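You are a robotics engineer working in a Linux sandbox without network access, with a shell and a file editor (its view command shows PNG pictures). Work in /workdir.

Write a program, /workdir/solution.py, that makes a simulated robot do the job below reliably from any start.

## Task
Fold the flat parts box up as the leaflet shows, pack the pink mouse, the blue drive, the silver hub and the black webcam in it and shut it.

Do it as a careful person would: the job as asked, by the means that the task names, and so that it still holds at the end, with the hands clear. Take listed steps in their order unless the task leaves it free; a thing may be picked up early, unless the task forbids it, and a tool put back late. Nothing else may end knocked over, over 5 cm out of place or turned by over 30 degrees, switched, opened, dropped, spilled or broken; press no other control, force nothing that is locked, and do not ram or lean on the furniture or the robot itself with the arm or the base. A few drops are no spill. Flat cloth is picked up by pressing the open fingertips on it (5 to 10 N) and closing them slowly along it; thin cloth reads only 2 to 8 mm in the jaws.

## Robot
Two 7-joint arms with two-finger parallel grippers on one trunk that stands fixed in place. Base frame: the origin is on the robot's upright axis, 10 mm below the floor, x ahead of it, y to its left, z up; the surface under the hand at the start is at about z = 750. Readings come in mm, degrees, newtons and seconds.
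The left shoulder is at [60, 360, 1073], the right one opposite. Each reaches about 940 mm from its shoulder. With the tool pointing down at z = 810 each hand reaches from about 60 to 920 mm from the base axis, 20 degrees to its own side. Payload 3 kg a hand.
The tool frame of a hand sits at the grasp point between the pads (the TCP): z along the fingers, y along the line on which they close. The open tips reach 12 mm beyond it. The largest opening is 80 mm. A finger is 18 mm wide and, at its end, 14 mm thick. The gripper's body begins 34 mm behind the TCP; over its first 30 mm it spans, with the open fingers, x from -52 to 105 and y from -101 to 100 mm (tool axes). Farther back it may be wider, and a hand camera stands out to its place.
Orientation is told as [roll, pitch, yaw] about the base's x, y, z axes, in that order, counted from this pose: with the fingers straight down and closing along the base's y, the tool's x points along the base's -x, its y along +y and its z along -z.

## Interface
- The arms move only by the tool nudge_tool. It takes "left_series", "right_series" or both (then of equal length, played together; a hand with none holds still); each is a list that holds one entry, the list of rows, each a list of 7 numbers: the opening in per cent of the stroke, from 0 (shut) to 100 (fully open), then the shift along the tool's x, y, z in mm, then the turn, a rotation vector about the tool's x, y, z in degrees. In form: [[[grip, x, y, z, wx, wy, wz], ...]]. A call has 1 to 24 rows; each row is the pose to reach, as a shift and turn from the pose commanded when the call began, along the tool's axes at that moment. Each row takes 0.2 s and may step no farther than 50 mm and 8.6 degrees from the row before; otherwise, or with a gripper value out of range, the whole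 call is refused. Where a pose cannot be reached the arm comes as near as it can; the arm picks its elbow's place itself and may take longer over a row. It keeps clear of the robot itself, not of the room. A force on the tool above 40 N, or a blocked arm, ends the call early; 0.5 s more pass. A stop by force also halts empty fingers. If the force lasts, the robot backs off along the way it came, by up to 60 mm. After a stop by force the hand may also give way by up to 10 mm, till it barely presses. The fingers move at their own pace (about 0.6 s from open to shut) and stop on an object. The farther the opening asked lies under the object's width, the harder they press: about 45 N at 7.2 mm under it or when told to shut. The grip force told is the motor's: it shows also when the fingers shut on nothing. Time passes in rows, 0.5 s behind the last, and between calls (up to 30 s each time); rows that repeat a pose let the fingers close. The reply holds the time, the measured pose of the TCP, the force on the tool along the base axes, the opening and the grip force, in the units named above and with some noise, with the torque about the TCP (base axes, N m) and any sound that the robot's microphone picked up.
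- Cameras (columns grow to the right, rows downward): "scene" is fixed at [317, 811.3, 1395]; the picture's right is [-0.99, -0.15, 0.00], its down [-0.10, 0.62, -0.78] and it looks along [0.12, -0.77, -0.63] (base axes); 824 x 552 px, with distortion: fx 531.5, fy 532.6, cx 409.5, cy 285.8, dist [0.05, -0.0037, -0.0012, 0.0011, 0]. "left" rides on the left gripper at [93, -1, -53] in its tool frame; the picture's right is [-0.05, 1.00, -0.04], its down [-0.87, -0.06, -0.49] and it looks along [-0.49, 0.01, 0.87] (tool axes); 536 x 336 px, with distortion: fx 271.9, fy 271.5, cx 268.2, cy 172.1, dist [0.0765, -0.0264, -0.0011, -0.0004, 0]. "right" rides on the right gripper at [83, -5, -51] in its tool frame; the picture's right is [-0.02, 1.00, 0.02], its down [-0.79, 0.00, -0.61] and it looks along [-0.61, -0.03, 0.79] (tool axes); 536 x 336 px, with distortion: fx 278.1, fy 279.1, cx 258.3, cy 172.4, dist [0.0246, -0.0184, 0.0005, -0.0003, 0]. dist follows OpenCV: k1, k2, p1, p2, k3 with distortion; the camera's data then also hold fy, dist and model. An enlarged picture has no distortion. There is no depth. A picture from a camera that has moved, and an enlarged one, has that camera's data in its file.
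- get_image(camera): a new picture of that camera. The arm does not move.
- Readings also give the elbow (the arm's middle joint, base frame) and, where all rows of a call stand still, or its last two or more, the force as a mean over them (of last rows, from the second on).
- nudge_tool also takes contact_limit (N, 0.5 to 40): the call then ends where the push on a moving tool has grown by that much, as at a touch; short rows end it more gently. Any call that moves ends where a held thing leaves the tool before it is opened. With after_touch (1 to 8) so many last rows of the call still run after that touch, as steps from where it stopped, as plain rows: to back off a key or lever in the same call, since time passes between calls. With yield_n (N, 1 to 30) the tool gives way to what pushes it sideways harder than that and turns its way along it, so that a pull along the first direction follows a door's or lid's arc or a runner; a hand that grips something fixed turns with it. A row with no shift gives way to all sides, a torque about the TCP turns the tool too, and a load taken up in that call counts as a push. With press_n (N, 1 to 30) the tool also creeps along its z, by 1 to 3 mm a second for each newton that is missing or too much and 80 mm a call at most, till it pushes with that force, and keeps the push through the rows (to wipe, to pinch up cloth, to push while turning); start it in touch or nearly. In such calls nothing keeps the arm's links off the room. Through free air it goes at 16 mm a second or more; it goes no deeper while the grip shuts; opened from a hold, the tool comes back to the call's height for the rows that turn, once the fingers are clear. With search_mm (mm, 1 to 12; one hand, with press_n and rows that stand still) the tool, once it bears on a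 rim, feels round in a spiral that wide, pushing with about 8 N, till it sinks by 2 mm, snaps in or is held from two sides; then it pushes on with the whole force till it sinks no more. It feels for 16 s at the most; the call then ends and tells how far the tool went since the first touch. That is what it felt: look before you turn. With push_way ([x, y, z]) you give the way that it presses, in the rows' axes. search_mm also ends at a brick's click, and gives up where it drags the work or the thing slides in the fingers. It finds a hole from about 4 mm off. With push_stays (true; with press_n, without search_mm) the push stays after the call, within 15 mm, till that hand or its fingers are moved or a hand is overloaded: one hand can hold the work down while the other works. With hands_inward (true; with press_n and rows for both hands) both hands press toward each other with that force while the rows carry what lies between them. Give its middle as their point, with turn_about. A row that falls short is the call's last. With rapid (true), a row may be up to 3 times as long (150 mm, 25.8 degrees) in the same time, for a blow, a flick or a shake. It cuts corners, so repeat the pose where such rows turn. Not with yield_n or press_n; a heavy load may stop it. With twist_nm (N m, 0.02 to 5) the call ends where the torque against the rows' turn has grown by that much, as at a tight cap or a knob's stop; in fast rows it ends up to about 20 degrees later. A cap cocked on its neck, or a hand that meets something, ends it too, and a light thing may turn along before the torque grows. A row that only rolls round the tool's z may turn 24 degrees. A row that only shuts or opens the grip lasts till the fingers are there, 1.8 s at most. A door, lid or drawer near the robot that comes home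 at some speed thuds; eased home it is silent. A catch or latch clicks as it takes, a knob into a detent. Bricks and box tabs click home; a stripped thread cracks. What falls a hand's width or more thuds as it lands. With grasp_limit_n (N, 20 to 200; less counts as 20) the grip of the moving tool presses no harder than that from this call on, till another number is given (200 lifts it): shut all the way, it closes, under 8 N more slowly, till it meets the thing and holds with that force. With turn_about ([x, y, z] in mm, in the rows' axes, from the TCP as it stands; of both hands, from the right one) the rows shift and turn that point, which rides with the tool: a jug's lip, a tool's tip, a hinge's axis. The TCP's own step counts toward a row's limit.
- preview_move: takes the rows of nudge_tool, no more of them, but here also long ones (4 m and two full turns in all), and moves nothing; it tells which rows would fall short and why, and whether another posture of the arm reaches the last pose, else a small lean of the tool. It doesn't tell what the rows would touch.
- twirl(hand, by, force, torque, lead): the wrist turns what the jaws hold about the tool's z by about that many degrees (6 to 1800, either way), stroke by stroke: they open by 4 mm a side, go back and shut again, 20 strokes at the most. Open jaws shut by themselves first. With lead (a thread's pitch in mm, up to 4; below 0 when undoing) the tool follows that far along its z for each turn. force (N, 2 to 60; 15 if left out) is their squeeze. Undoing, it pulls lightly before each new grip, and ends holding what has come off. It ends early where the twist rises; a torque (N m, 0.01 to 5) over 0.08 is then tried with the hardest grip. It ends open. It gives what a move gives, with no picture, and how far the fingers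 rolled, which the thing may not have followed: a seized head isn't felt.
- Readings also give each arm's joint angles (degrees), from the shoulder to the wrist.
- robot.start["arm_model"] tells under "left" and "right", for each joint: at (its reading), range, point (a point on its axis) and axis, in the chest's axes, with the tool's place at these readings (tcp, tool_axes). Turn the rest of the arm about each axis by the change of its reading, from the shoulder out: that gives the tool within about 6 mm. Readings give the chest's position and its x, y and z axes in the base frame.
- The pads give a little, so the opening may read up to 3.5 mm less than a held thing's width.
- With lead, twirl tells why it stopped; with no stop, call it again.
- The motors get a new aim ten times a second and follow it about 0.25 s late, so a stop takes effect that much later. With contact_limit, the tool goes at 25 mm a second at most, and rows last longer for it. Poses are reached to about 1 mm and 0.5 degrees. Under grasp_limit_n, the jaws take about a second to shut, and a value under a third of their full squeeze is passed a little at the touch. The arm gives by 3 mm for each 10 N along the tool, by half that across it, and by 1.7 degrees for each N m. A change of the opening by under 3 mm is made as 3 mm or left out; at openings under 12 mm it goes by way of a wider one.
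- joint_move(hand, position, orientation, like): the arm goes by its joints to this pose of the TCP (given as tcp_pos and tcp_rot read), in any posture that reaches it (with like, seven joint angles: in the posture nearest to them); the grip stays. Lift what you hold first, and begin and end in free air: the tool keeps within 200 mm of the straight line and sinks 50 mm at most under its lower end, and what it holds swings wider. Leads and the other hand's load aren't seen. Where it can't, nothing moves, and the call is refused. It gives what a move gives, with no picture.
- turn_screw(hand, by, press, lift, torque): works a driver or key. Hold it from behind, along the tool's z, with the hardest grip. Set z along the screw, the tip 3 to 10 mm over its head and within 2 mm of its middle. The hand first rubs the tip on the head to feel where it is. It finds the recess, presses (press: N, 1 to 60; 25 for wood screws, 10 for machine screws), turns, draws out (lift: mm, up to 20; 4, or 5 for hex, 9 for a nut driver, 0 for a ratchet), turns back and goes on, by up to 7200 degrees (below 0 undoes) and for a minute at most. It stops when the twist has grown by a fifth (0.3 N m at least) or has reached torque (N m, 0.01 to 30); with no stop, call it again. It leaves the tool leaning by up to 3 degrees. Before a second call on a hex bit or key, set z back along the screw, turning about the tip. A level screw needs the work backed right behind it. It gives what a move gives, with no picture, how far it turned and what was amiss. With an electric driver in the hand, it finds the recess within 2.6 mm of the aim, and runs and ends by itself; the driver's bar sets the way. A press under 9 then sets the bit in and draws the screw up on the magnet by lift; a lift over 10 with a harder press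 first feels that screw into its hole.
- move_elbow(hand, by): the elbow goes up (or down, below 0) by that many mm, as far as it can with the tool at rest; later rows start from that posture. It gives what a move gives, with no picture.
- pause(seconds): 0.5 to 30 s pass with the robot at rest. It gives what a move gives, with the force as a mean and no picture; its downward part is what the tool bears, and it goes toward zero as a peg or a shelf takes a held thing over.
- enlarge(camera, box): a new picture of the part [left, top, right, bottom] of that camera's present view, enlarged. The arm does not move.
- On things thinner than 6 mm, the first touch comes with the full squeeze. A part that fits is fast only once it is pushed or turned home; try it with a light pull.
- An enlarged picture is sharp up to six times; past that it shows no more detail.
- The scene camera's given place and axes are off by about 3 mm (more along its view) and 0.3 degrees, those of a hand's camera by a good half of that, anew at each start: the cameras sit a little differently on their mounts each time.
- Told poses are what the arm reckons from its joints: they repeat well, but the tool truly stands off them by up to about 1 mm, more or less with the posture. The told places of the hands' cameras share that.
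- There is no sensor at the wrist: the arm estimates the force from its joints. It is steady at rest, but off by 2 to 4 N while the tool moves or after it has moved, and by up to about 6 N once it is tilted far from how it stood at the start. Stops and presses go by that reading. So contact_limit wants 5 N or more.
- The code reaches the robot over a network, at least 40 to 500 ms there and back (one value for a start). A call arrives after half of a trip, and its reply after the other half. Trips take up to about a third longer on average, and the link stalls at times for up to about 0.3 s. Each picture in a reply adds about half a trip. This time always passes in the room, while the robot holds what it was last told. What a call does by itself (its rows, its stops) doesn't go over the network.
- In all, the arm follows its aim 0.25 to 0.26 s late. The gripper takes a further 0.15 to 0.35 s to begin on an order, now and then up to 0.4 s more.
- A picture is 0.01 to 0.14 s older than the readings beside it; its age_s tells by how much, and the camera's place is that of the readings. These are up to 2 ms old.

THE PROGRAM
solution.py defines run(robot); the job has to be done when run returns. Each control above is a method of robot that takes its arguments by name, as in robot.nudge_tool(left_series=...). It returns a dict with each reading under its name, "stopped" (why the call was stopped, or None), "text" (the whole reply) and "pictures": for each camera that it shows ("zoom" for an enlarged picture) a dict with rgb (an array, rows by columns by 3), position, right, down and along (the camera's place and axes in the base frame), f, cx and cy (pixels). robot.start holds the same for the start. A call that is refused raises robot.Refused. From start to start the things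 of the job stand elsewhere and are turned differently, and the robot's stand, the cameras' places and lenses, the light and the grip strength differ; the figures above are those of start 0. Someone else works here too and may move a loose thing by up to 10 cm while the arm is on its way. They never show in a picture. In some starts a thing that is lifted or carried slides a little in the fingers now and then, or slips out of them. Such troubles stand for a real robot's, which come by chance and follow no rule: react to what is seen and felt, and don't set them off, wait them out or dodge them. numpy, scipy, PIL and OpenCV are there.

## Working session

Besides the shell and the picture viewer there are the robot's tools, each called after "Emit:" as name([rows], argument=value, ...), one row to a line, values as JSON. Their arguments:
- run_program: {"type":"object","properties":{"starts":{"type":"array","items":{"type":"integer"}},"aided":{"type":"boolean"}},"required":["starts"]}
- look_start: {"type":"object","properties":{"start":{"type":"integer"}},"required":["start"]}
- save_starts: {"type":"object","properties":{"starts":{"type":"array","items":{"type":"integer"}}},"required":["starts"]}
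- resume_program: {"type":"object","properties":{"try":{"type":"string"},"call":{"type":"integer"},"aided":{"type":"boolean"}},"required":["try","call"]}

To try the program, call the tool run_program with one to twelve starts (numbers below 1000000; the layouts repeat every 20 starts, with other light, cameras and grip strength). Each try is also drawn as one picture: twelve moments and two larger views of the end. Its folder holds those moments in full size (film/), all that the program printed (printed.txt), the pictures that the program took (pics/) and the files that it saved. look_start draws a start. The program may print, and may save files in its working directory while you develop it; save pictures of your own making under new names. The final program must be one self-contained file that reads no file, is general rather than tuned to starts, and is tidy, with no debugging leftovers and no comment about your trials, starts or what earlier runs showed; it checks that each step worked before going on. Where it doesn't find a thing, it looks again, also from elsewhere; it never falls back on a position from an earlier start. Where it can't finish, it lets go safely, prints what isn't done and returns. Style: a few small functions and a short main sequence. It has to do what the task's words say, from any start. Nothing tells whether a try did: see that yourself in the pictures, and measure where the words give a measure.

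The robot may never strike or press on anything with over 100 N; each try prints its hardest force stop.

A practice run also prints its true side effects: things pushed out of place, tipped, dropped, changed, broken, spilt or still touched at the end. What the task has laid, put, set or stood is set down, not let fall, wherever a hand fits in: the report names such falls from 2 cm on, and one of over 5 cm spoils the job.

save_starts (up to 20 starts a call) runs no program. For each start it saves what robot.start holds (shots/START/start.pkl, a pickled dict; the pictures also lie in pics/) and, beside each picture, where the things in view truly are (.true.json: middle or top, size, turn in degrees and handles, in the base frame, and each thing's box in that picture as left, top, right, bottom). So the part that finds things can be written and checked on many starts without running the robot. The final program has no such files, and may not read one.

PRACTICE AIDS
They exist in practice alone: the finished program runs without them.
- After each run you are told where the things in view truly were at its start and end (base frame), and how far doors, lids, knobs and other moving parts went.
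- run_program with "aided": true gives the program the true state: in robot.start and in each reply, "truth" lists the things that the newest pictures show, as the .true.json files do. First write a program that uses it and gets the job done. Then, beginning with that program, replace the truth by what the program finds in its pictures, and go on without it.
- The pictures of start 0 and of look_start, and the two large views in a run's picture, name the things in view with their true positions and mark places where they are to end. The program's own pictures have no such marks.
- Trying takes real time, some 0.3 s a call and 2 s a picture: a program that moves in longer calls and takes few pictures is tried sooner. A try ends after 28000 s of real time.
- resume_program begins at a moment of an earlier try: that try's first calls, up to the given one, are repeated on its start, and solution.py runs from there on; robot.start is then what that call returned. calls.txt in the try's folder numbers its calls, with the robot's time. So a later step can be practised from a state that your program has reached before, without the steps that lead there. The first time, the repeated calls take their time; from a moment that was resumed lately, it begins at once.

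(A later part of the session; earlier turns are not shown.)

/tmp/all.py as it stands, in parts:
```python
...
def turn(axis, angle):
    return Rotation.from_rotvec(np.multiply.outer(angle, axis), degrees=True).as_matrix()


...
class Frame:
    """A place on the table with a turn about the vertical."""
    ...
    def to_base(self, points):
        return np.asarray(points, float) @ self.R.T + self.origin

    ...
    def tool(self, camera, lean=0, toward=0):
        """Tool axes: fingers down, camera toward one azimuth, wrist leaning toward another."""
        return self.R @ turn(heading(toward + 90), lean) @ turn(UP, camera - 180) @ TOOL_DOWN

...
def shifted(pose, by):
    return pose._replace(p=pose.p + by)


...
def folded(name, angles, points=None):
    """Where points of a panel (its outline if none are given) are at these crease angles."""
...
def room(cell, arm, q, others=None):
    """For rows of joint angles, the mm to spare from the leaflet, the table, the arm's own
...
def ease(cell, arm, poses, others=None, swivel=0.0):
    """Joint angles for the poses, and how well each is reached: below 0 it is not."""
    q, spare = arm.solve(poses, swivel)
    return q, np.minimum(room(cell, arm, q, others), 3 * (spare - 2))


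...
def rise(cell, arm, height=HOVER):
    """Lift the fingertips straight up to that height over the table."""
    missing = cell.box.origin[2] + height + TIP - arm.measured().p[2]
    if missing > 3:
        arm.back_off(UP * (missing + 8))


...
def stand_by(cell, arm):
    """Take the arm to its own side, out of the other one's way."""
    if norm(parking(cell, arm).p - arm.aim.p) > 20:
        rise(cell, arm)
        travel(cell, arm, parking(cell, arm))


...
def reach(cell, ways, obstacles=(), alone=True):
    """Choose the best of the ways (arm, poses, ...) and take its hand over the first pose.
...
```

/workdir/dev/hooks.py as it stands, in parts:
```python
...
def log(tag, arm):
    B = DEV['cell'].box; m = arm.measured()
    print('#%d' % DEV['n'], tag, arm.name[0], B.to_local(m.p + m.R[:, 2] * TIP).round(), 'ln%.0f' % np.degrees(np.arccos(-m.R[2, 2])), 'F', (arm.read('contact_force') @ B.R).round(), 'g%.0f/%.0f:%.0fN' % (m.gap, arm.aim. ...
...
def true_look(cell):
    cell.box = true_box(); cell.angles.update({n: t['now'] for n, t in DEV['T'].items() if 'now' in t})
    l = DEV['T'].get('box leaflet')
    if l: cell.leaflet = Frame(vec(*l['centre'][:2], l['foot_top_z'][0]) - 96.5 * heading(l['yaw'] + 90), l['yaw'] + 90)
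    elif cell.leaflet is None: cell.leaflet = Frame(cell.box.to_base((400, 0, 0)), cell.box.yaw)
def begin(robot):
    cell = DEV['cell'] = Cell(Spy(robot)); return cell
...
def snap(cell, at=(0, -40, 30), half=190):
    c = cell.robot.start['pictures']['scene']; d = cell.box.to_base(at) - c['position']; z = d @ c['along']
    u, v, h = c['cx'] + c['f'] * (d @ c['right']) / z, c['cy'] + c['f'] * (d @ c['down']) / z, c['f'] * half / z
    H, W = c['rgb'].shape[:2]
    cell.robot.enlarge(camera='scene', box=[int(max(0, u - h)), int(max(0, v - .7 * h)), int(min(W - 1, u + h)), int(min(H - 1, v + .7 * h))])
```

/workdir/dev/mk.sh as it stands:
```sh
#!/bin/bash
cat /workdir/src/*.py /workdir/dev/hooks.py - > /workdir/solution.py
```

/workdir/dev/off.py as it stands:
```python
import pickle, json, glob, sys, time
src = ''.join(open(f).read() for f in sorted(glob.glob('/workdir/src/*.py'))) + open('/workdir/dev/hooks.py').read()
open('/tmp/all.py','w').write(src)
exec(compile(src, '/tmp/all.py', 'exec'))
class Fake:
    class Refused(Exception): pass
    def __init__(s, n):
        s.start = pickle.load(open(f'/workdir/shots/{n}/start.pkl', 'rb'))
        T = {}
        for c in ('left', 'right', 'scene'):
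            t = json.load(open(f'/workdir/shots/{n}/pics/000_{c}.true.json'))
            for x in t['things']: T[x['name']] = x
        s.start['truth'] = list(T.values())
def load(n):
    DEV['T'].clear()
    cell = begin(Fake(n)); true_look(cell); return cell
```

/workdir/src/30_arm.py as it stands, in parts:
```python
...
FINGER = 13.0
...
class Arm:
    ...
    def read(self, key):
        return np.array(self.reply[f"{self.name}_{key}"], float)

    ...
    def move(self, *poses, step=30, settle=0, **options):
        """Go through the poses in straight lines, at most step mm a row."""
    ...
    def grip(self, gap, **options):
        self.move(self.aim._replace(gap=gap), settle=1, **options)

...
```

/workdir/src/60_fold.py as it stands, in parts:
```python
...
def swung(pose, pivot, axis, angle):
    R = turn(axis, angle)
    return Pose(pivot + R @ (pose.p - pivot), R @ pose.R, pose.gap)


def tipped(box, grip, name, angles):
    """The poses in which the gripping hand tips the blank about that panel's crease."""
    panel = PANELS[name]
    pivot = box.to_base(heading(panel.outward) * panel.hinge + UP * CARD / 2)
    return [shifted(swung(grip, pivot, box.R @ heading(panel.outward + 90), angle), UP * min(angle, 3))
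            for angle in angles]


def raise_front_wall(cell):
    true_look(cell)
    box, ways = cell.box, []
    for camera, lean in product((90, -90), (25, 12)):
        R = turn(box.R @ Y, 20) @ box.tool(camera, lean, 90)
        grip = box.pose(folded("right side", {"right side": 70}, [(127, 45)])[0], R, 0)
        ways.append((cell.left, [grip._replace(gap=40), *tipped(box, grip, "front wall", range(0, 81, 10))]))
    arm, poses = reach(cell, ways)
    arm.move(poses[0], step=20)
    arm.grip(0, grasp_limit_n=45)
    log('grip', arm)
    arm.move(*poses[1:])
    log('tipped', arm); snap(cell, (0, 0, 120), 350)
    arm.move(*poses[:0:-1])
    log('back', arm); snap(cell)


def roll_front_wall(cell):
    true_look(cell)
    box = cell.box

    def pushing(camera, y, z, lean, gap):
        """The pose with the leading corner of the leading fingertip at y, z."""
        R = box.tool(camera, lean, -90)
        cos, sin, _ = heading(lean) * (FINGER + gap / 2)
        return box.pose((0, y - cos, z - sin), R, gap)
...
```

Emit:
resume_program(try="062_start5", call=158, aided=true)

```text
start 5: the program ran to its end; ended at 327 s after 38 calls; force stops 0; side effects: sp box front is still touched; sp box inner is still touched; picture: runs/063_start5/film.png
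truly, at the start (base frame, mm): flat parts box middle [512.0, 245.0, 739.0], turned -13.0 degrees; pink mouse middle [396.0, -223.0, 754.0], turned 66.0 degrees; flat parts box inside top [512.0, 247.0, 741.0], turned -13.0 degrees; blue drive middle [602.0, -51.0, 746.0], turned 83.0 degrees; silver hub middle [564.0, -283.0, 747.0], turned -108.0 degrees; black webcam middle [495.0, -42.0, 750.0], turned -64.0 degrees; flat parts box front wall middle [489.0, 143.0, 739.0], turned to -0.0 degrees (shut 90.0, open 0.0); flat parts box wall top middle [484.0, 118.0, 739.0], turned to -0.0 degrees (shut 90.0, open 0.0); flat parts box left side middle [391.0, 272.0, 739.0], turned to -0.0 degrees (shut 90.0, open 0.0); flat parts box left front ear middle [368.0, 168.0, 739.0], turned to -0.0 degrees (shut 90.0, open 0.0); flat parts box inner wall middle [478.0, 93.0, 739.0], turned to 0.0 degrees (shut 90.0, open 0.0); flat parts box back wall middle [535.0, 347.0, 739.0], turned to -0.0 degrees (shut 90.0, open 0.0); flat parts box right side middle [633.0, 218.0, 739.0], turned to 0.0 degrees (shut 90.0, open 0.0); flat parts box right front ear middle [610.0, 114.0, 739.0], turned to -0.0 degrees (shut 90.0, open 0.0); flat parts box left back ear middle [414.0, 373.0, 739.0], turned to 0.0 degrees (shut 90.0, open 0.0); flat parts box right back ear middle [656.0, 319.0, 739.0], turned to 0.0 degrees (shut 90.0, open 0.0)
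truly, at the end (base frame, mm): flat parts box middle [507.0, 242.0, 771.0], turned -12.0 degrees; flat parts box inside top [507.0, 244.0, 772.0], turned -12.0 degrees; blue drive middle [602.0, -51.0, 746.0], turned 83.0 degrees; silver hub middle [564.0, -283.0, 747.0], turned -108.0 degrees; black webcam middle [495.0, -42.0, 750.0], turned -64.0 degrees; flat parts box wall top middle [490.0, 166.0, 828.0], turned to 115.7 degrees (shut 90.0, open 0.0); flat parts box inner wall middle [495.0, 187.0, 816.0], turned to 4.7 degrees (shut 90.0, open 0.0); flat parts box front wall middle [490.0, 163.0, 807.0], turned to 79.4 degrees (shut 90.0, open 0.0); flat parts box right front ear middle [598.0, 173.0, 806.0], turned to 151.7 degrees (shut 90.0, open 0.0); flat parts box left front ear middle [396.0, 217.0, 805.0], turned to 152.4 degrees (shut 90.0, open 0.0); flat parts box right side middle [620.0, 220.0, 789.0], turned to 53.4 degrees (shut 90.0, open 0.0); flat parts box left side middle [396.0, 269.0, 789.0], turned to 55.2 degrees (shut 90.0, open 0.0); flat parts box back wall middle [529.0, 342.0, 754.0], turned to 3.3 degrees (shut 90.0, open 0.0); flat parts box right back ear middle [619.0, 310.0, 788.0], turned to 72.6 degrees (shut 90.0, open 0.0); flat parts box left back ear middle [434.0, 349.0, 788.0], turned to 74.0 degrees (shut 90.0, open 0.0); flat parts box left lid wing middle [438.0, 466.0, 746.0], turned to 0.1 degrees (shut 90.0, open 0.0)
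truly, parts that move: flat parts box front wall turns from 90 (shut) to 0 (open) degrees: -0 at the start, -0 to 114.8 on the way, 79.4 at the end; flat parts box wall top turns from 90 (shut) to 0 (open) degrees: -0 at the start, -0 to 129.5 on the way, 115.7 at the end; flat parts box left side turns from 90 (shut) to 0 (open) degrees: -0 at the start, -0 to 88.1 on the way, 55.2 at the end; flat parts box left front ear turns from 90 (shut) to 0 (open) degrees: -0 at the start, -0 to 171 on the way, 152.4 at the end; flat parts box inner wall turns from 90 (shut) to 0 (open) degrees: 0 at the start, 0 to 11 on the way, 4.7 at the end; flat parts box back wall turns from 90 (shut) to 0 (open) degrees: -0 at the start, -1.6 to 3.3 on the way, 3.3 at the end; flat parts box right side turns from 90 (shut) to 0 (open) degrees: 0 at the start, 0 to 70.4 on the way, 53.4 at the end; flat parts box right front ear turns from 90 (shut) to 0 (open) degrees: -0 at the start, -0 to 170.8 on the way, 151.7 at the end
reach [ 20.  20. -10.  -6.] 0.0
#9 grip l [111.  45.  26.] ln32 F [-0. -0.  2.] g3/0:39N box 514,255,-13 lbe=74 lfe=74 ls=72 rbe=73 rfe=73 rs=70 
#10 tipped l [110. -83. 135.] ln55 F [-1. -1.  3.] g3/0:39N box 498,187,-12 TILT78 bw=-2 fw=73 iw=2 rfe=83 wt=3 
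#12 back l [111.  45.  27.] ln32 F [-1. -1.  5.] g3/0:39N box 514,252,-12 TILT1 bw=1 fw=35 rfe=72 wt=1 
reach [20. 20.] 0.0
#17 push r [  -0. -180.   37.] ln8 F [-0. -0. -0.] g14/14:0N box 514,252,-12 TILT1  
#18 push r [  -0. -172.   40.] ln12 F [-2. -3.  1.] g13/14:0N box 514,254,-12 fw=39 
#19 push r [   1. -159.   49.] ln12 F [-1. -9. 10.] g13/14:0N box 515,255,-12 fw=48 
#20 push r [   0. -140.   55.] ln16 F [-1. -4.  3.] g13/14:0N box 514,255,-13 fw=60 iw=3 lfe=76 ls=68 rfe=77 wt=4 
#21 push r [   0. -119.   62.] ln20 F [-1. -3. -0.] g13/14:0N box 513,255,-13 fw=72 lfe=82 rfe=82 
#22 push r [ -0. -99.  64.] ln20 F [ 1. -3.  1.] g13/14:0N box 513,255,-13 fw=88 lfe=89 rfe=89 
#23 push r [  0. -80.  61.] ln20 F [-0. -5.  4.] g13/14:0N box 513,256,-13 fw=100 iw=8 lfe=120 rfe=125 wt=12 
#24 push r [ -0. -61.  50.] ln20 F [-2. -9.  5.] g13/14:0N box 513,259,-14 fw=106 iw=11 lfe=139 ls=64 rfe=150 wt=39 
#29 down r [  0. -57.  56.] ln0 F [1. 0. 6.] g14/14:0N box 514,263,-14 fw=109 iw=8 lfe=141 ls=60 rfe=136 rs=56 wt=38 
#30 down r [ -0. -69.  58.] ln1 F [-1.  2.  7.] g42/42:1N box 515,267,-14 fw=107 lfe=134 rfe=132 wt=36 
#31 down r [  0. -66.  46.] ln1 F [-0.  6. 17.] g42/42:3N box 514,263,-14 fw=112 lfe=152 rfe=152 wt=55 
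#32 down r [  0. -66.  35.] ln2 F [ 0.  5. 21.] g40/40:4N box 514,261,-14 fw=115 iw=1 lfe=171 ls=55 rfe=171 rs=54 wt=111 
#33 down r [  0. -74.  23.] ln1 F [-2. -3. 17.] g29/25:15N box 508,239,-13 fw=111 iw=6 wt=113 
#34 down r [  0. -75.  23.] ln1 F [-3. -1. 20.] g28/14:21N box 508,239,-13 iw=4 wt=116 
#35 down r [  0. -75.  23.] ln1 F [-2. -2. 21.] g28/0:22N box 508,239,-13  
#38 off r [ -0. -78.  78.] ln0 F [-0. -1. -0.] g31/30:2N box 507,242,-12 TILT10 bw=3 fw=79 rfe=152
```

```bash
cd /workdir; ls runs/063_start5/pics | tail -12; cat dev/mont.py; python dev/mont.py - 2 700 3 7
```

```text
198_right.json
198_right.png
199_scene.json
199_scene.png
206_zoom.json
206_zoom.png
209_zoom.json
209_zoom.png
222_zoom.json
222_zoom.png
234_zoom.json
234_zoom.png
#!/usr/bin/env python3
"""mont.py [run] [cols] [width] [first] [last]: montage of a run's pictures -> pics/m.png"""
import sys,glob,cv2,numpy as np,os
a=sys.argv[1:]
runs=sorted(glob.glob('/workdir/runs/*'),key=lambda d:int(os.path.basename(d).split('_')[0]))
d=runs[-1] if not a or a[0]=='-' else [r for r in runs if int(os.path.basename(r).split('_')[0])==int(a[0])][0]
cols=int(a[1]) if len(a)>1 else 3; w=int(a[2]) if len(a)>2 else 500
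fs=sorted(f for f in glob.glob(d+'/pics/*.png') if not os.path.basename(f).startswith('000'))
if len(a)>3 and ',' in a[3]: fs=[fs[int(i)] for i in a[3].split(',') if i]
else: fs=fs[int(a[3]) if len(a)>3 else 0:int(a[4]) if len(a)>4 else None]
ims=[]
for f in fs:
    im=cv2.imread(f); im=cv2.resize(im,(w,w*2//3),interpolation=cv2.INTER_AREA)
    im=np.clip(im*min(2.5,200/np.percentile(im,95)),0,255).astype('u1')
    cv2.putText(im,os.path.basename(f)[:-4],(3,14),0,.5,(0,255,255)); ims.append(im)
while len(ims)%cols: ims.append(ims[0]*0)
cv2.imwrite('/workdir/pics/m.png',np.vstack([np.hstack(ims[i:i+cols]) for i in range(0,len(ims),cols)])); print(d,len(fs))
/workdir/runs/063_start5 4
```

View /workdir/pics/m.png

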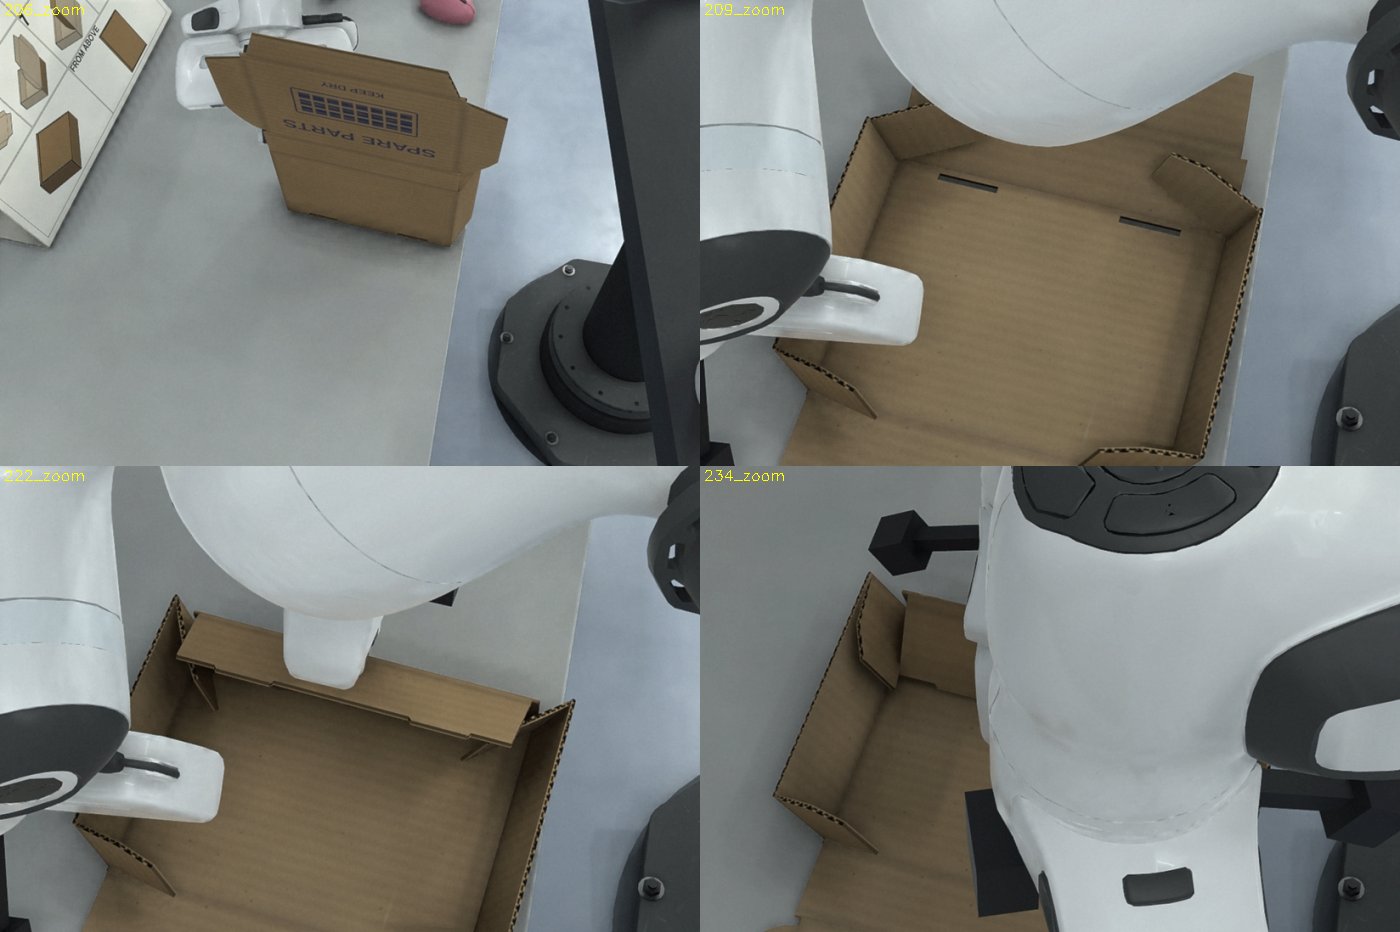

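```bash
cd /workdir
python - <<'E'
s=open('src/60_fold.py').read()
i=s.index('def roll_front_wall')
s=s[:i]+'''def crease_inner_wall(cell):
    true_look(cell)
    box = cell.box

    def holding(camera, wall, inner, gap=0):
        point = folded("inner wall", {"front wall": wall, "inner wall": inner}, [(0, -159)])[0]
        return box.pose(point, box.tool(camera, 90 - wall - inner, -90), gap)

    def lifting(camera, wall, gap):
        edge, R = folded("inner wall", {"front wall": wall}, [(0, -175, 0)])[0], box.tool(camera, 18, -90)
        return shifted(box.pose(edge, R, gap, -90), 14 * R[:, 2])

    ways = [(cell.right, [shifted(lifting(camera, 35, 60), box.R @ Y * -16)]
             + [lifting(camera, *at) for at in ((35, 60), (45, 50), (55, 35), (65, 20))] + [holding(camera, 72, 0, 20)]
             + [holding(camera, *at) for at in ((72, 0), (60, 14), (45, 36), (30, 60), (15, 84), (3, 104), (25, 84), (50, 60), (76, 36))])
            for camera in (0, 180)]
    arm, poses = reach(cell, ways, alone=False)
    arm.move(poses[0], step=20)
    for pose in poses[1:]:
        arm.move(pose, step=6, grasp_limit_n=45)
        log('c', arm)
    arm.move(shifted(arm.aim, box.R @ Y * -15)._replace(gap=50), step=5)
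    rise(cell, arm, 100)
    log('off', arm)


def roll_front_wall(cell):
    true_look(cell)
    box = cell.box

    def pushing(camera, wall, inner, lean, gap):
        """The pose with the leading fingertip on the inner wall's outer face."""
        R, angles = box.tool(camera, lean, -90), {"front wall": wall, "inner wall": inner}
        outer, gripping = folded("inner wall", angles, [(0, -170, 0), (0, -170 + FINGER, 0)])
        if wall + inner + lean < 180:
            return box.pose(outer, R, gap + 2 * FINGER, 90)._replace(gap=gap)
        return box.pose(gripping, R, gap, 90)

    path = [(25, 45, 0, 30), (40, 52, 0, 30), (65, 66, 0, 30), (80, 76, 0, 30), (90, 88, 0, 30), (90, 110, 0, 28), (90, 130, 0, 24), (90, 145, 0, 18)]
    ways = [(cell.right, [pushing(camera, *point) for point in path], camera) for camera in (0, 180)]
    arm, poses, camera = reach(cell, ways, alone=False)
    arm.move(poses[0], step=20)
    for k, pose in enumerate(poses[1:]):
        arm.move(pose, step=5)
        log('push', arm)
        if k == 3: snap(cell)
    snap(cell)
    cell.left.grip(30)
    stand_by(cell, cell.left)
    for y, z, gap in ((-75, 24, 18), (-77, 22, 0), (-77, 14, 20), (-78, 12, 0)):
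        arm.move(box.pose((0, y, z), box.tool(camera), gap), step=5, settle=2, grasp_limit_n=30)
        log('down', arm)
    arm.grip(30)
    rise(cell, arm)
    log('off', arm)
    stand_by(cell, arm)
    snap(cell)


'''
open('src/60_fold.py','w').write(s)
E
dev/mk.sh <<'E'
def run(robot):
    cell = begin(robot)
    true_look(cell)
    try:
        raise_front_wall(cell)
        crease_inner_wall(cell)
        roll_front_wall(cell)
    except Trouble as e: print(e); snap(cell)
E
```

```text
(no output)
```

Emit:
resume_program(try="062_start5", call=158, aided=true)

```text
start 5: the program ran to its end; ended at 316 s after 33 calls; force stops 0; side effects: sp box right side is still touched; picture: runs/064_start5/film.png
truly, at the start (base frame, mm): flat parts box middle [512.0, 245.0, 739.0], turned -13.0 degrees; pink mouse middle [396.0, -223.0, 754.0], turned 66.0 degrees; flat parts box inside top [512.0, 247.0, 741.0], turned -13.0 degrees; blue drive middle [602.0, -51.0, 746.0], turned 83.0 degrees; silver hub middle [564.0, -283.0, 747.0], turned -108.0 degrees; black webcam middle [495.0, -42.0, 750.0], turned -64.0 degrees; flat parts box front wall middle [489.0, 143.0, 739.0], turned to -0.0 degrees (shut 90.0, open 0.0); flat parts box wall top middle [484.0, 118.0, 739.0], turned to -0.0 degrees (shut 90.0, open 0.0); flat parts box left side middle [391.0, 272.0, 739.0], turned to -0.0 degrees (shut 90.0, open 0.0); flat parts box left front ear middle [368.0, 168.0, 739.0], turned to -0.0 degrees (shut 90.0, open 0.0); flat parts box inner wall middle [478.0, 93.0, 739.0], turned to 0.0 degrees (shut 90.0, open 0.0); flat parts box back wall middle [535.0, 347.0, 739.0], turned to -0.0 degrees (shut 90.0, open 0.0); flat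 parts box right side middle [633.0, 218.0, 739.0], turned to 0.0 degrees (shut 90.0, open 0.0); flat parts box right front ear middle [610.0, 114.0, 739.0], turned to -0.0 degrees (shut 90.0, open 0.0); flat parts box left back ear middle [414.0, 373.0, 739.0], turned to 0.0 degrees (shut 90.0, open 0.0); flat parts box right back ear middle [656.0, 319.0, 739.0], turned to 0.0 degrees (shut 90.0, open 0.0)
truly, at the end (base frame, mm): flat parts box middle [514.0, 254.0, 740.0], turned -13.0 degrees; pink mouse middle [396.0, -223.0, 754.0], turned 66.0 degrees; flat parts box inside top [514.0, 255.0, 741.0], turned -13.0 degrees; silver hub middle [564.0, -283.0, 747.0], turned -108.0 degrees; black webcam middle [495.0, -42.0, 750.0], turned -64.0 degrees; flat parts box right back ear middle [617.0, 318.0, 769.0], turned to 73.0 degrees (shut 90.0, open 0.0); flat parts box right side middle [621.0, 230.0, 761.0], turned to 69.6 degrees (shut 90.0, open 0.0); flat parts box inner wall middle [485.0, 126.0, 789.0], turned to 45.0 degrees (shut 90.0, open 0.0); flat parts box wall top middle [487.0, 134.0, 765.0], turned to 1.3 degrees (shut 90.0, open 0.0); flat parts box front wall middle [492.0, 155.0, 752.0], turned to 31.0 degrees (shut 90.0, open 0.0); flat parts box right front ear middle [577.0, 151.0, 771.0], turned to 72.8 degrees (shut 90.0, open 0.0); flat parts box left front ear middle [413.0, 188.0, 771.0], turned to 74.1 degrees (shut 90.0, open 0.0); flat parts box back wall middle [537.0, 355.0, 739.0], turned to 0.2 degrees (shut 90.0, open 0.0); flat parts box right lid wing middle [671.0, 430.0, 739.0], turned to 0.0 degrees (shut 90.0, open 0.0); flat parts box left side middle [407.0, 278.0, 761.0], turned to 67.8 degrees (shut 90.0, open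 0.0); flat parts box lid middle [558.0, 452.0, 739.0], turned to -0.0 degrees (shut 90.0, open 0.0)
truly, parts that move: flat parts box front wall turns from 90 (shut) to 0 (open) degrees: -0 at the start, -0 to 74.3 on the way, 31 at the end; flat parts box wall top turns from 90 (shut) to 0 (open) degrees: -0 at the start, -0 to 14.1 on the way, 1.3 at the end; flat parts box left side turns from 90 (shut) to 0 (open) degrees: -0 at the start, -0 to 72.6 on the way, 67.8 at the end; flat parts box left front ear turns from 90 (shut) to 0 (open) degrees: -0 at the start, -0 to 81.1 on the way, 74.1 at the end; flat parts box inner wall turns from 90 (shut) to 0 (open) degrees: 0 at the start, 0 to 90.9 on the way, 45 at the end; flat parts box back wall turns from 90 (shut) to 0 (open) degrees: -0 at the start, -1.6 to 1 on the way, 0.2 at the end; flat parts box right side turns from 90 (shut) to 0 (open) degrees: 0 at the start, 0 to 70.3 on the way, 69.6 at the end; flat parts box right front ear turns from 90 (shut) to 0 (open) degrees: -0 at the start, -0 to 83.3 on the way, 72.8 at the end
reach [ 20.  20. -10.  -6.] 0.0
#9 grip l [110.  45.  26.] ln32 F [-0.  0.  3.] g3/0:39N box 514,254,-13 lbe=74 ls=72 rbe=73 rfe=73 rs=70 
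#10 tipped l [111. -84. 134.] ln55 F [-2. -1.  3.] g3/0:39N box 498,187,-12 TILT78 bw=-2 fw=74 rfe=83 wt=3 
#12 back l [111.  46.  27.] ln32 F [-1. -1.  4.] g3/0:38N box 514,253,-12 TILT1 bw=1 fw=35 rfe=72 wt=1 
reach [1. 1.] 0.0
#17 c r [  -0. -126.   50.] ln18 F [-1. -1. -1.] g60/60:0N box 514,253,-12 TILT1 lfe=73 ls=69 
#18 c r [  -0. -121.   62.] ln18 F [-1. -1. -0.] g50/50:0N box 514,253,-12 TILT1 fw=43 
#19 c r [   0. -115.   70.] ln18 F [ 2. -2.  1.] g35/35:0N box 514,254,-13 TILT1 fw=52 iw=2 
#20 c r [  -1. -109.   75.] ln18 F [-1. -2. -1.] g20/20:0N box 514,254,-13 TILT1 fw=60 lfe=76 rfe=77 wt=3 
#21 c r [   0. -106.   76.] ln18 F [ 0. -1.  0.] g20/20:0N box 514,254,-13 TILT1 fw=62 
#22 c r [   0. -106.   75.] ln18 F [ 0. -2.  0.] g3/0:39N box 514,254,-13 TILT1 fw=69 lfe=80 rfe=81 
#23 c r [   0. -114.   71.] ln16 F [ 1. -0.  2.] g3/0:39N box 514,253,-13 fw=59 iw=8 lfe=75 rfe=76 wt=7 
#24 c r [   0. -121.   65.] ln10 F [1. 3. 2.] g3/0:39N box 514,253,-12 fw=47 iw=19 rfe=73 wt=14 
#25 c r [   1. -126.   55.] ln1 F [1. 2. 3.] g3/0:39N box 514,252,-12 fw=32 iw=42 
#26 c r [   0. -127.   42.] ln9 F [ 1. -1.  5.] g3/0:39N box 514,253,-12 fw=17 iw=69 
#27 c r [   1. -126.   31.] ln17 F [2. 1. 3.] g3/0:39N box 514,253,-12 fw=5 iw=91 wt=11 
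#28 c r [  -0. -120.   48.] ln19 F [1. 1. 0.] g3/0:39N box 513,253,-12 fw=26 iw=76 wt=7 
#29 c r [  -0. -107.   65.] ln20 F [ 2. -1. -0.] g3/0:40N box 514,254,-13 TILT1 fw=48 iw=57 wt=4 
#30 c r [ -1. -86.  74.] ln22 F [ 1. -3.  1.] g3/0:40N box 514,255,-13 fw=71 iw=39 lfe=81 rfe=82 wt=2 
   #32 right hand out of reach, approached as far as the arm can: row 2 (row 2: the arm would meet the other arm; short by 9.0 mm and 0.0 degrees)
the right arm: out of reach
```

```bash
cd /workdir; cat > /tmp/a.py <<'E'
exec(open('/workdir/dev/off.py').read())
import itertools
for n in (5,4,12,17,9,15):
  cell=load(n); box=cell.box
  if n==15: box=cell.box=Frame(box.origin,20)
  out=[]
  for side,y,lean,cam,st,pc in itertools.product((1,-1),(55,),(15,30),(90,-90),(-40,0,40),(0,180)):
    R = turn(box.R @ Y, 15*side) @ box.tool(cam, lean, 90)
    g = box.pose((side*110,y,26), R, 0)
    ql,sl=ease(cell,cell.left,tipped(box,g,'front wall',range(0,81,20)))
    P=[box.pose((st,-86,74),box.tool(pc,-22,-90),0),box.pose((st,-70,30),box.tool(pc),0),box.pose((st,-140,50),box.tool(pc,18,-90),0)]
    qr,sr=ease(cell,cell.right,P)
    mut=room(cell,cell.right,qr,ql[:1])
    out.append((min(sl.min(),sr.min(),mut.min()).round(),side,lean,cam,st,pc,sl.min().round(),sr.min().round(),mut.round()))
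  out.sort(key=lambda o:-o[0]); print(n,box.origin,box.yaw)
  for o in out[:5]: print('  ',*o)
E
python /tmp/a.py
```

```text
5 [512.1 245.  737.5] -12.55
   33.0 1 30 90 -40 0 33.0 116.0 [ 35.  43. 128.]
   33.0 1 30 90 -40 180 33.0 116.0 [ 35.  43. 128.]
   19.0 1 15 90 -40 0 87.0 116.0 [ 19.  33. 113.]
   19.0 1 15 90 -40 180 87.0 116.0 [ 19.  33. 113.]
   14.0 -1 30 90 40 0 14.0 74.0 [ 35.  43. 128.]
4 [687.8 200.7 738.5] -8.08
   -276.0 1 15 90 -40 0 -276.0 -276.0 [  8.  24. 107.]
   -276.0 1 15 90 -40 180 -276.0 -276.0 [  8.  24. 107.]
   -276.0 1 15 90 0 0 -276.0 -276.0 [26. -3. 92.]
   -276.0 1 15 90 0 180 -276.0 -276.0 [26. -3. 92.]
   -276.0 1 15 90 40 0 -276.0 -276.0 [34. 13. 73.]
12 [390.7 218.9 738.5] 2.77
   35.0 1 30 90 -40 0 37.0 98.0 [ 35.  43. 128.]
   35.0 1 30 90 -40 180 37.0 98.0 [ 35.  43. 128.]
   26.0 1 15 90 -40 0 89.0 98.0 [ 26.  33. 113.]
   26.0 1 15 90 -40 180 89.0 98.0 [ 26.  33. 113.]
   8.0 1 30 90 0 0 37.0 112.0 [  8.  18. 113.]
17 [518.2  16.4 738.5] -22.67
   35.0 -1 30 90 40 0 37.0 82.0 [ 35.  43. 128.]
   35.0 -1 30 90 40 180 37.0 82.0 [ 35.  43. 128.]
   26.0 -1 15 90 40 0 56.0 82.0 [ 26.  33. 113.]
   26.0 -1 15 90 40 180 56.0 82.0 [ 26.  33. 113.]
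   8.0 -1 30 90 0 0 37.0 67.0 [  8.  18. 113.]
9 [434.2 261.4 731.5] 20.97
   35.0 1 30 90 -40 0 39.0 115.0 [ 35.  43. 128.]
   35.0 1 30 90 -40 180 39.0 132.0 [ 35.  43. 128.]
   26.0 1 15 90 -40 0 57.0 115.0 [ 26.  33. 113.]
   26.0 1 15 90 -40 180 57.0 132.0 [ 26.  33. 113.]
   8.0 1 30 90 0 0 39.0 114.0 [  8.  18. 113.]
15 [582.8 199.8 746.5] 20
   9.0 -1 15 90 40 0 24.0 10.0 [  9.  33. 113.]
   9.0 -1 15 90 40 180 24.0 10.0 [  9.  33. 113.]
   -9.0 -1 15 90 0 0 24.0 86.0 [-9.  4. 97.]
   -9.0 -1 15 90 0 180 24.0 86.0 [-9.  4. 97.]
   -12.0 -1 30 90 -40 0 -12.0 86.0 [-7.  5. 97.]
```

```bash
cd /workdir; python - <<'E'
s=open('src/60_fold.py').read()
s=s.replace("[(127, 45)]","[(127, 55)]").replace("product((90, -90), (25, 12))","product((90, -90), (27, 12))")
s=s.replace("[(0, -159)]","[(-25, -159)]").replace("[(0, -175, 0)]","[(-25, -175, 0)]").replace("[(0, -170, 0), (0, -170 + FINGER, 0)]","[(-25, -170, 0), (-25, -170 + FINGER, 0)]").replace("box.pose((0, y, z), box.tool(camera), gap)","box.pose((-25, y, z), box.tool(camera), gap)")
s=s.replace("((72, 0), (60, 14), (45, 36), (30, 60), (15, 84), (3, 104), (25, 84), (50, 60), (76, 36))","((72, 0), (58, 2), (45, 16), (30, 45), (15, 80), (2, 112), (20, 80), (35, 55))")
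s=s.replace("    arm.move(shifted(arm.aim, box.R @ Y * -15)._replace(gap=50), step=5)\n","    arm.grip(40)\n")
open('src/60_fold.py','w').write(s)
E
dev/mk.sh <<'E'
def run(robot):
    cell = begin(robot)
    true_look(cell)
    try:
        raise_front_wall(cell)
        crease_inner_wall(cell)
        roll_front_wall(cell)
    except Trouble as e: print(e); snap(cell)
E
```

```text
(no output)
```

Emit:
resume_program(try="062_start5", call=158, aided=true)

```text
start 5: the program ran to its end; ended at 342 s after 48 calls; force stops 1, the hardest at 47 N; side effects: sp box inner is still touched; picture: runs/065_start5/film.png
truly, at the start (base frame, mm): flat parts box middle [512.0, 245.0, 739.0], turned -13.0 degrees; pink mouse middle [396.0, -223.0, 754.0], turned 66.0 degrees; flat parts box inside top [512.0, 247.0, 741.0], turned -13.0 degrees; blue drive middle [602.0, -51.0, 746.0], turned 83.0 degrees; silver hub middle [564.0, -283.0, 747.0], turned -108.0 degrees; black webcam middle [495.0, -42.0, 750.0], turned -64.0 degrees; flat parts box front wall middle [489.0, 143.0, 739.0], turned to -0.0 degrees (shut 90.0, open 0.0); flat parts box wall top middle [484.0, 118.0, 739.0], turned to -0.0 degrees (shut 90.0, open 0.0); flat parts box left side middle [391.0, 272.0, 739.0], turned to -0.0 degrees (shut 90.0, open 0.0); flat parts box left front ear middle [368.0, 168.0, 739.0], turned to -0.0 degrees (shut 90.0, open 0.0); flat parts box inner wall middle [478.0, 93.0, 739.0], turned to 0.0 degrees (shut 90.0, open 0.0); flat parts box back wall middle [535.0, 347.0, 739.0], turned to -0.0 degrees (shut 90.0, open 0.0); flat parts box right side middle [633.0, 218.0, 739.0], turned to 0.0 degrees (shut 90.0, open 0.0); flat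 parts box right front ear middle [610.0, 114.0, 739.0], turned to -0.0 degrees (shut 90.0, open 0.0); flat parts box left back ear middle [414.0, 373.0, 739.0], turned to 0.0 degrees (shut 90.0, open 0.0); flat parts box right back ear middle [656.0, 319.0, 739.0], turned to 0.0 degrees (shut 90.0, open 0.0)
truly, at the end (base frame, mm): flat parts box middle [515.0, 256.0, 739.0], turned -13.0 degrees; flat parts box inside top [515.0, 257.0, 741.0], turned -13.0 degrees; blue drive middle [602.0, -51.0, 746.0], turned 83.0 degrees; silver hub middle [564.0, -283.0, 747.0], turned -108.0 degrees; flat parts box inner wall middle [501.0, 196.0, 793.0], turned to 80.4 degrees (shut 90.0, open 0.0); flat parts box wall top middle [495.0, 174.0, 788.0], turned to 6.7 degrees (shut 90.0, open 0.0); flat parts box front wall middle [496.0, 175.0, 762.0], turned to 86.7 degrees (shut 90.0, open 0.0); flat parts box right front ear middle [578.0, 168.0, 769.0], turned to 105.2 degrees (shut 90.0, open 0.0); flat parts box left side middle [410.0, 280.0, 761.0], turned to 75.2 degrees (shut 90.0, open 0.0); flat parts box right side middle [620.0, 231.0, 761.0], turned to 73.8 degrees (shut 90.0, open 0.0); flat parts box left back ear middle [453.0, 358.0, 767.0], turned to 74.4 degrees (shut 90.0, open 0.0); flat parts box back wall middle [539.0, 357.0, 739.0], turned to 0.0 degrees (shut 90.0, open 0.0); flat parts box right back ear middle [616.0, 320.0, 768.0], turned to 73.0 degrees (shut 90.0, open 0.0); flat parts box left lid wing middle [451.0, 483.0, 739.0], turned to 0.1 degrees (shut 90.0, open 0.0); flat parts box lid middle [561.0, 454.0, 739.0], turned to -0.0 degrees (shut 90.0, open 0.0); flat parts box lid flap middle [583.0, 546.0, 739.0], turned to 0.2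 degrees (shut 90.0, open 0.0)
truly, parts that move: flat parts box front wall turns from 90 (shut) to 0 (open) degrees: -0 at the start, -0 to 91.5 on the way, 86.7 at the end; flat parts box wall top turns from 90 (shut) to 0 (open) degrees: -0 at the start, -0 to 13.7 on the way, 6.7 at the end; flat parts box left side turns from 90 (shut) to 0 (open) degrees: -0 at the start, -0 to 75.6 on the way, 75.2 at the end; flat parts box left front ear turns from 90 (shut) to 0 (open) degrees: -0 at the start, -0 to 113.5 on the way, 99.4 at the end; flat parts box inner wall turns from 90 (shut) to 0 (open) degrees: 0 at the start, 0 to 98.3 on the way, 80.4 at the end; flat parts box back wall turns from 90 (shut) to 0 (open) degrees: -0 at the start, -1.6 to 1.3 on the way, 0 at the end; flat parts box right side turns from 90 (shut) to 0 (open) degrees: 0 at the start, 0 to 75.8 on the way, 73.8 at the end; flat parts box right front ear turns from 90 (shut) to 0 (open) degrees: -0 at the start, -0 to 112.3 on the way, 105.2 at the end
 514,254,-13 lbe=74 ls=72 rbe=73 rfe=73 rs=70 
#10 tipped l [110. -82. 144.] ln54 F [-1. -0.  2.] g3/0:39N box 498,187,-12 TILT78 bw=-2 fw=74 rfe=83 wt=3 
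#12 back l [110.  54.  26.] ln33 F [-1. -1.  5.] g3/0:38N box 513,252,-13 TILT1 bw=1 fw=36 rfe=72 wt=1 
reach [20. 20.] 0.0
#17 c r [ -26. -126.   50.] ln18 F [ 0. -1. -0.] g60/60:0N box 513,252,-12 TILT1 lfe=73 ls=69 
#18 c r [ -25. -121.   61.] ln18 F [ 0. -1. -1.] g50/50:0N box 513,252,-13 TILT1 fw=43 
#19 c r [ -25. -116.   70.] ln18 F [ 0. -2.  1.] g35/35:1N box 513,253,-13 TILT1 fw=52 iw=2 
#20 c r [ -26. -109.   75.] ln18 F [-0. -2. -0.] g20/20:1N box 513,253,-13 TILT1 fw=60 lfe=76 rfe=76 wt=3 
#21 c r [ -25. -106.   76.] ln18 F [-0. -1.  1.] g20/20:0N box 513,253,-13 TILT1 fw=62 
#22 c r [ -25. -106.   75.] ln18 F [-1. -2.  2.] g3/0:39N box 513,254,-13 TILT1 fw=68 lfe=80 rfe=80 
#23 c r [ -25. -122.   68.] ln30 F [-0. -1.  1.] g3/0:39N box 513,253,-13 TILT1 fw=53 lfe=74 rfe=73 
#24 c r [ -25. -130.   61.] ln30 F [ 1.  3. -1.] g3/0:39N box 513,252,-13 TILT1 fw=43 iw=9 wt=7 
#25 c r [ -24. -132.   54.] ln16 F [2. 2. 4.] g3/0:39N box 513,252,-12 fw=33 iw=26 wt=14 
#26 c r [ -24. -129.   43.] ln5 F [ 2. -0.  4.] g3/0:40N box 513,252,-13 fw=18 iw=63 
#27 c r [ -25. -122.   29.] ln24 F [ 1. -0.  4.] g3/0:39N box 513,253,-13 fw=5 iw=98 wt=10 
#28 c r [ -25. -125.   45.] ln10 F [2. 1. 0.] g3/0:39N box 513,253,-13 fw=21 iw=73 wt=5 
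#29 c r [ -25. -124.   56.] ln0 F [ 0.  2. -0.] g3/0:39N box 513,253,-13 TILT1 fw=33 iw=54 wt=2 
#31 off r [ -25. -124.  108.] ln0 F [-1. -1. -1.] g40/40:0N box 513,253,-13 fw=28 iw=49 
reach [20. 20.] 0.0
#35 push r [ -25. -150.   72.] ln0 F [ 0. -2. -1.] g30/30:0N box 513,254,-13 fw=39 iw=52 
#36 push r [ -25. -108.   77.] ln0 F [-2. -3.  1.] g30/30:0N box 513,255,-13 fw=62 iw=66 lfe=77 rfe=78 wt=4 
#37 push r [-25. -86.  70.] ln0 F [ 0. -4.  2.] g30/30:0N box 513,255,-13 fw=75 iw=74 lfe=87 rfe=85 wt=6 
#38 push r [-25. -71.  62.] ln1 F [ 0. -2. 10.] g30/30:0N box 513,255,-13 fw=89 lfe=107 rfe=104 
#40 push r [-25. -67.  59.] ln2 F [-1.  2. 18.] g28/28:2N box 513,255,-13 fw=91 lfe=111 ls=71 rfe=109 rs=72 
#41 push r [-25. -65.  58.] ln2 F [-1.  6. 28.] g25/24:4N box 513,255,-13  
#42 push r [-24. -64.  57.] ln3 F [-1.  8. 35.] g20/18:5N box 513,254,-13 iw=77 
   #47 stopped in row 3 (right hand): 47 N 
the right arm: stopped in row 3 (right hand): the force on the tool passed its limit at 47 N (the readings are from after the stop); the commanded pose is now the measured one
```

```bash
cd /workdir; python dev/mont.py - 2 700 3 5
```

```text
/workdir/runs/065_start5 2
```

View /workdir/pics/m.png

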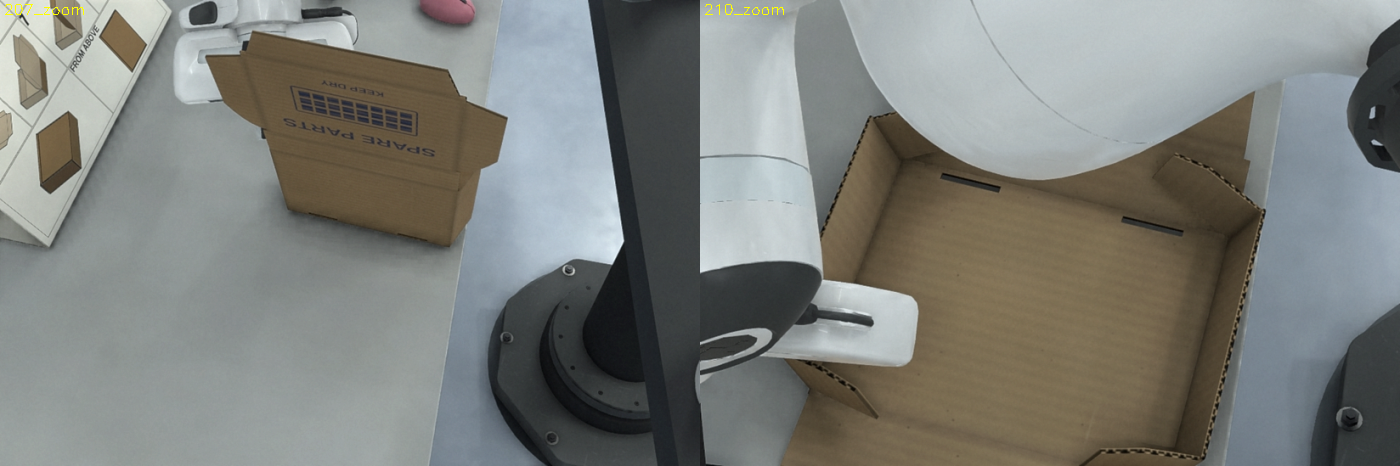

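```bash
cd /workdir; python dev/mont.py - 2 700 5 7
```

```text
/workdir/runs/065_start5 2
```

View /workdir/pics/m.png

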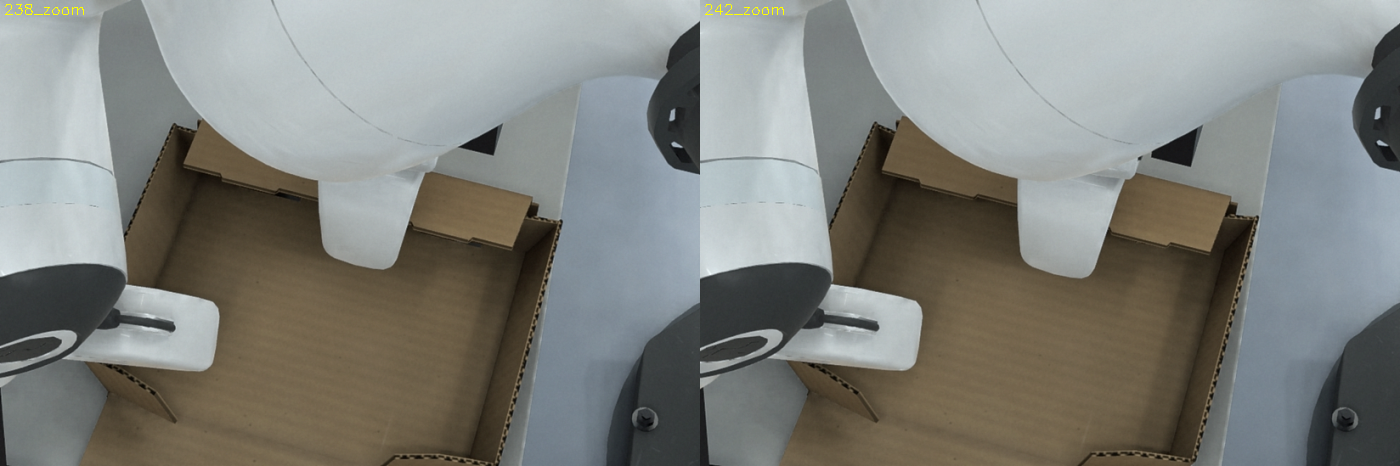

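```bash
cd /workdir; python - <<'E'
s=open('src/60_fold.py').read()
s=s.replace("path = [(25, 45, 0, 30), (40, 52, 0, 30), (65, 66, 0, 30), (80, 76, 0, 30), (90, 88, 0, 30), (90, 110, 0, 28), (90, 130, 0, 24), (90, 145, 0, 18)]",
"path = [(22, 45, 0, 40), (40, 52, 0, 40), (65, 64, 0, 40), (80, 72, 0, 40), (87, 82, 0, 40), (88, 95, 0, 40), (88, 110, 0, 40), (88, 130, 0, 30), (88, 145, 0, 20)]")
s=s.replace("        if k == 3: snap(cell)\n","""        if k == 2:
            cell.left.move(swung(cell.left.aim, box.to_base((101.5, 0, 1.5)), box.R @ Y, -19)._replace(gap=0))
            log('side', cell.left)
""")
open('src/60_fold.py','w').write(s)
E
dev/mk.sh <<'E'
def run(robot):
    cell = begin(robot)
    true_look(cell)
    try:
        roll_front_wall(cell)
    except Trouble as e: print(e); snap(cell)
E
```

```text
(no output)
```

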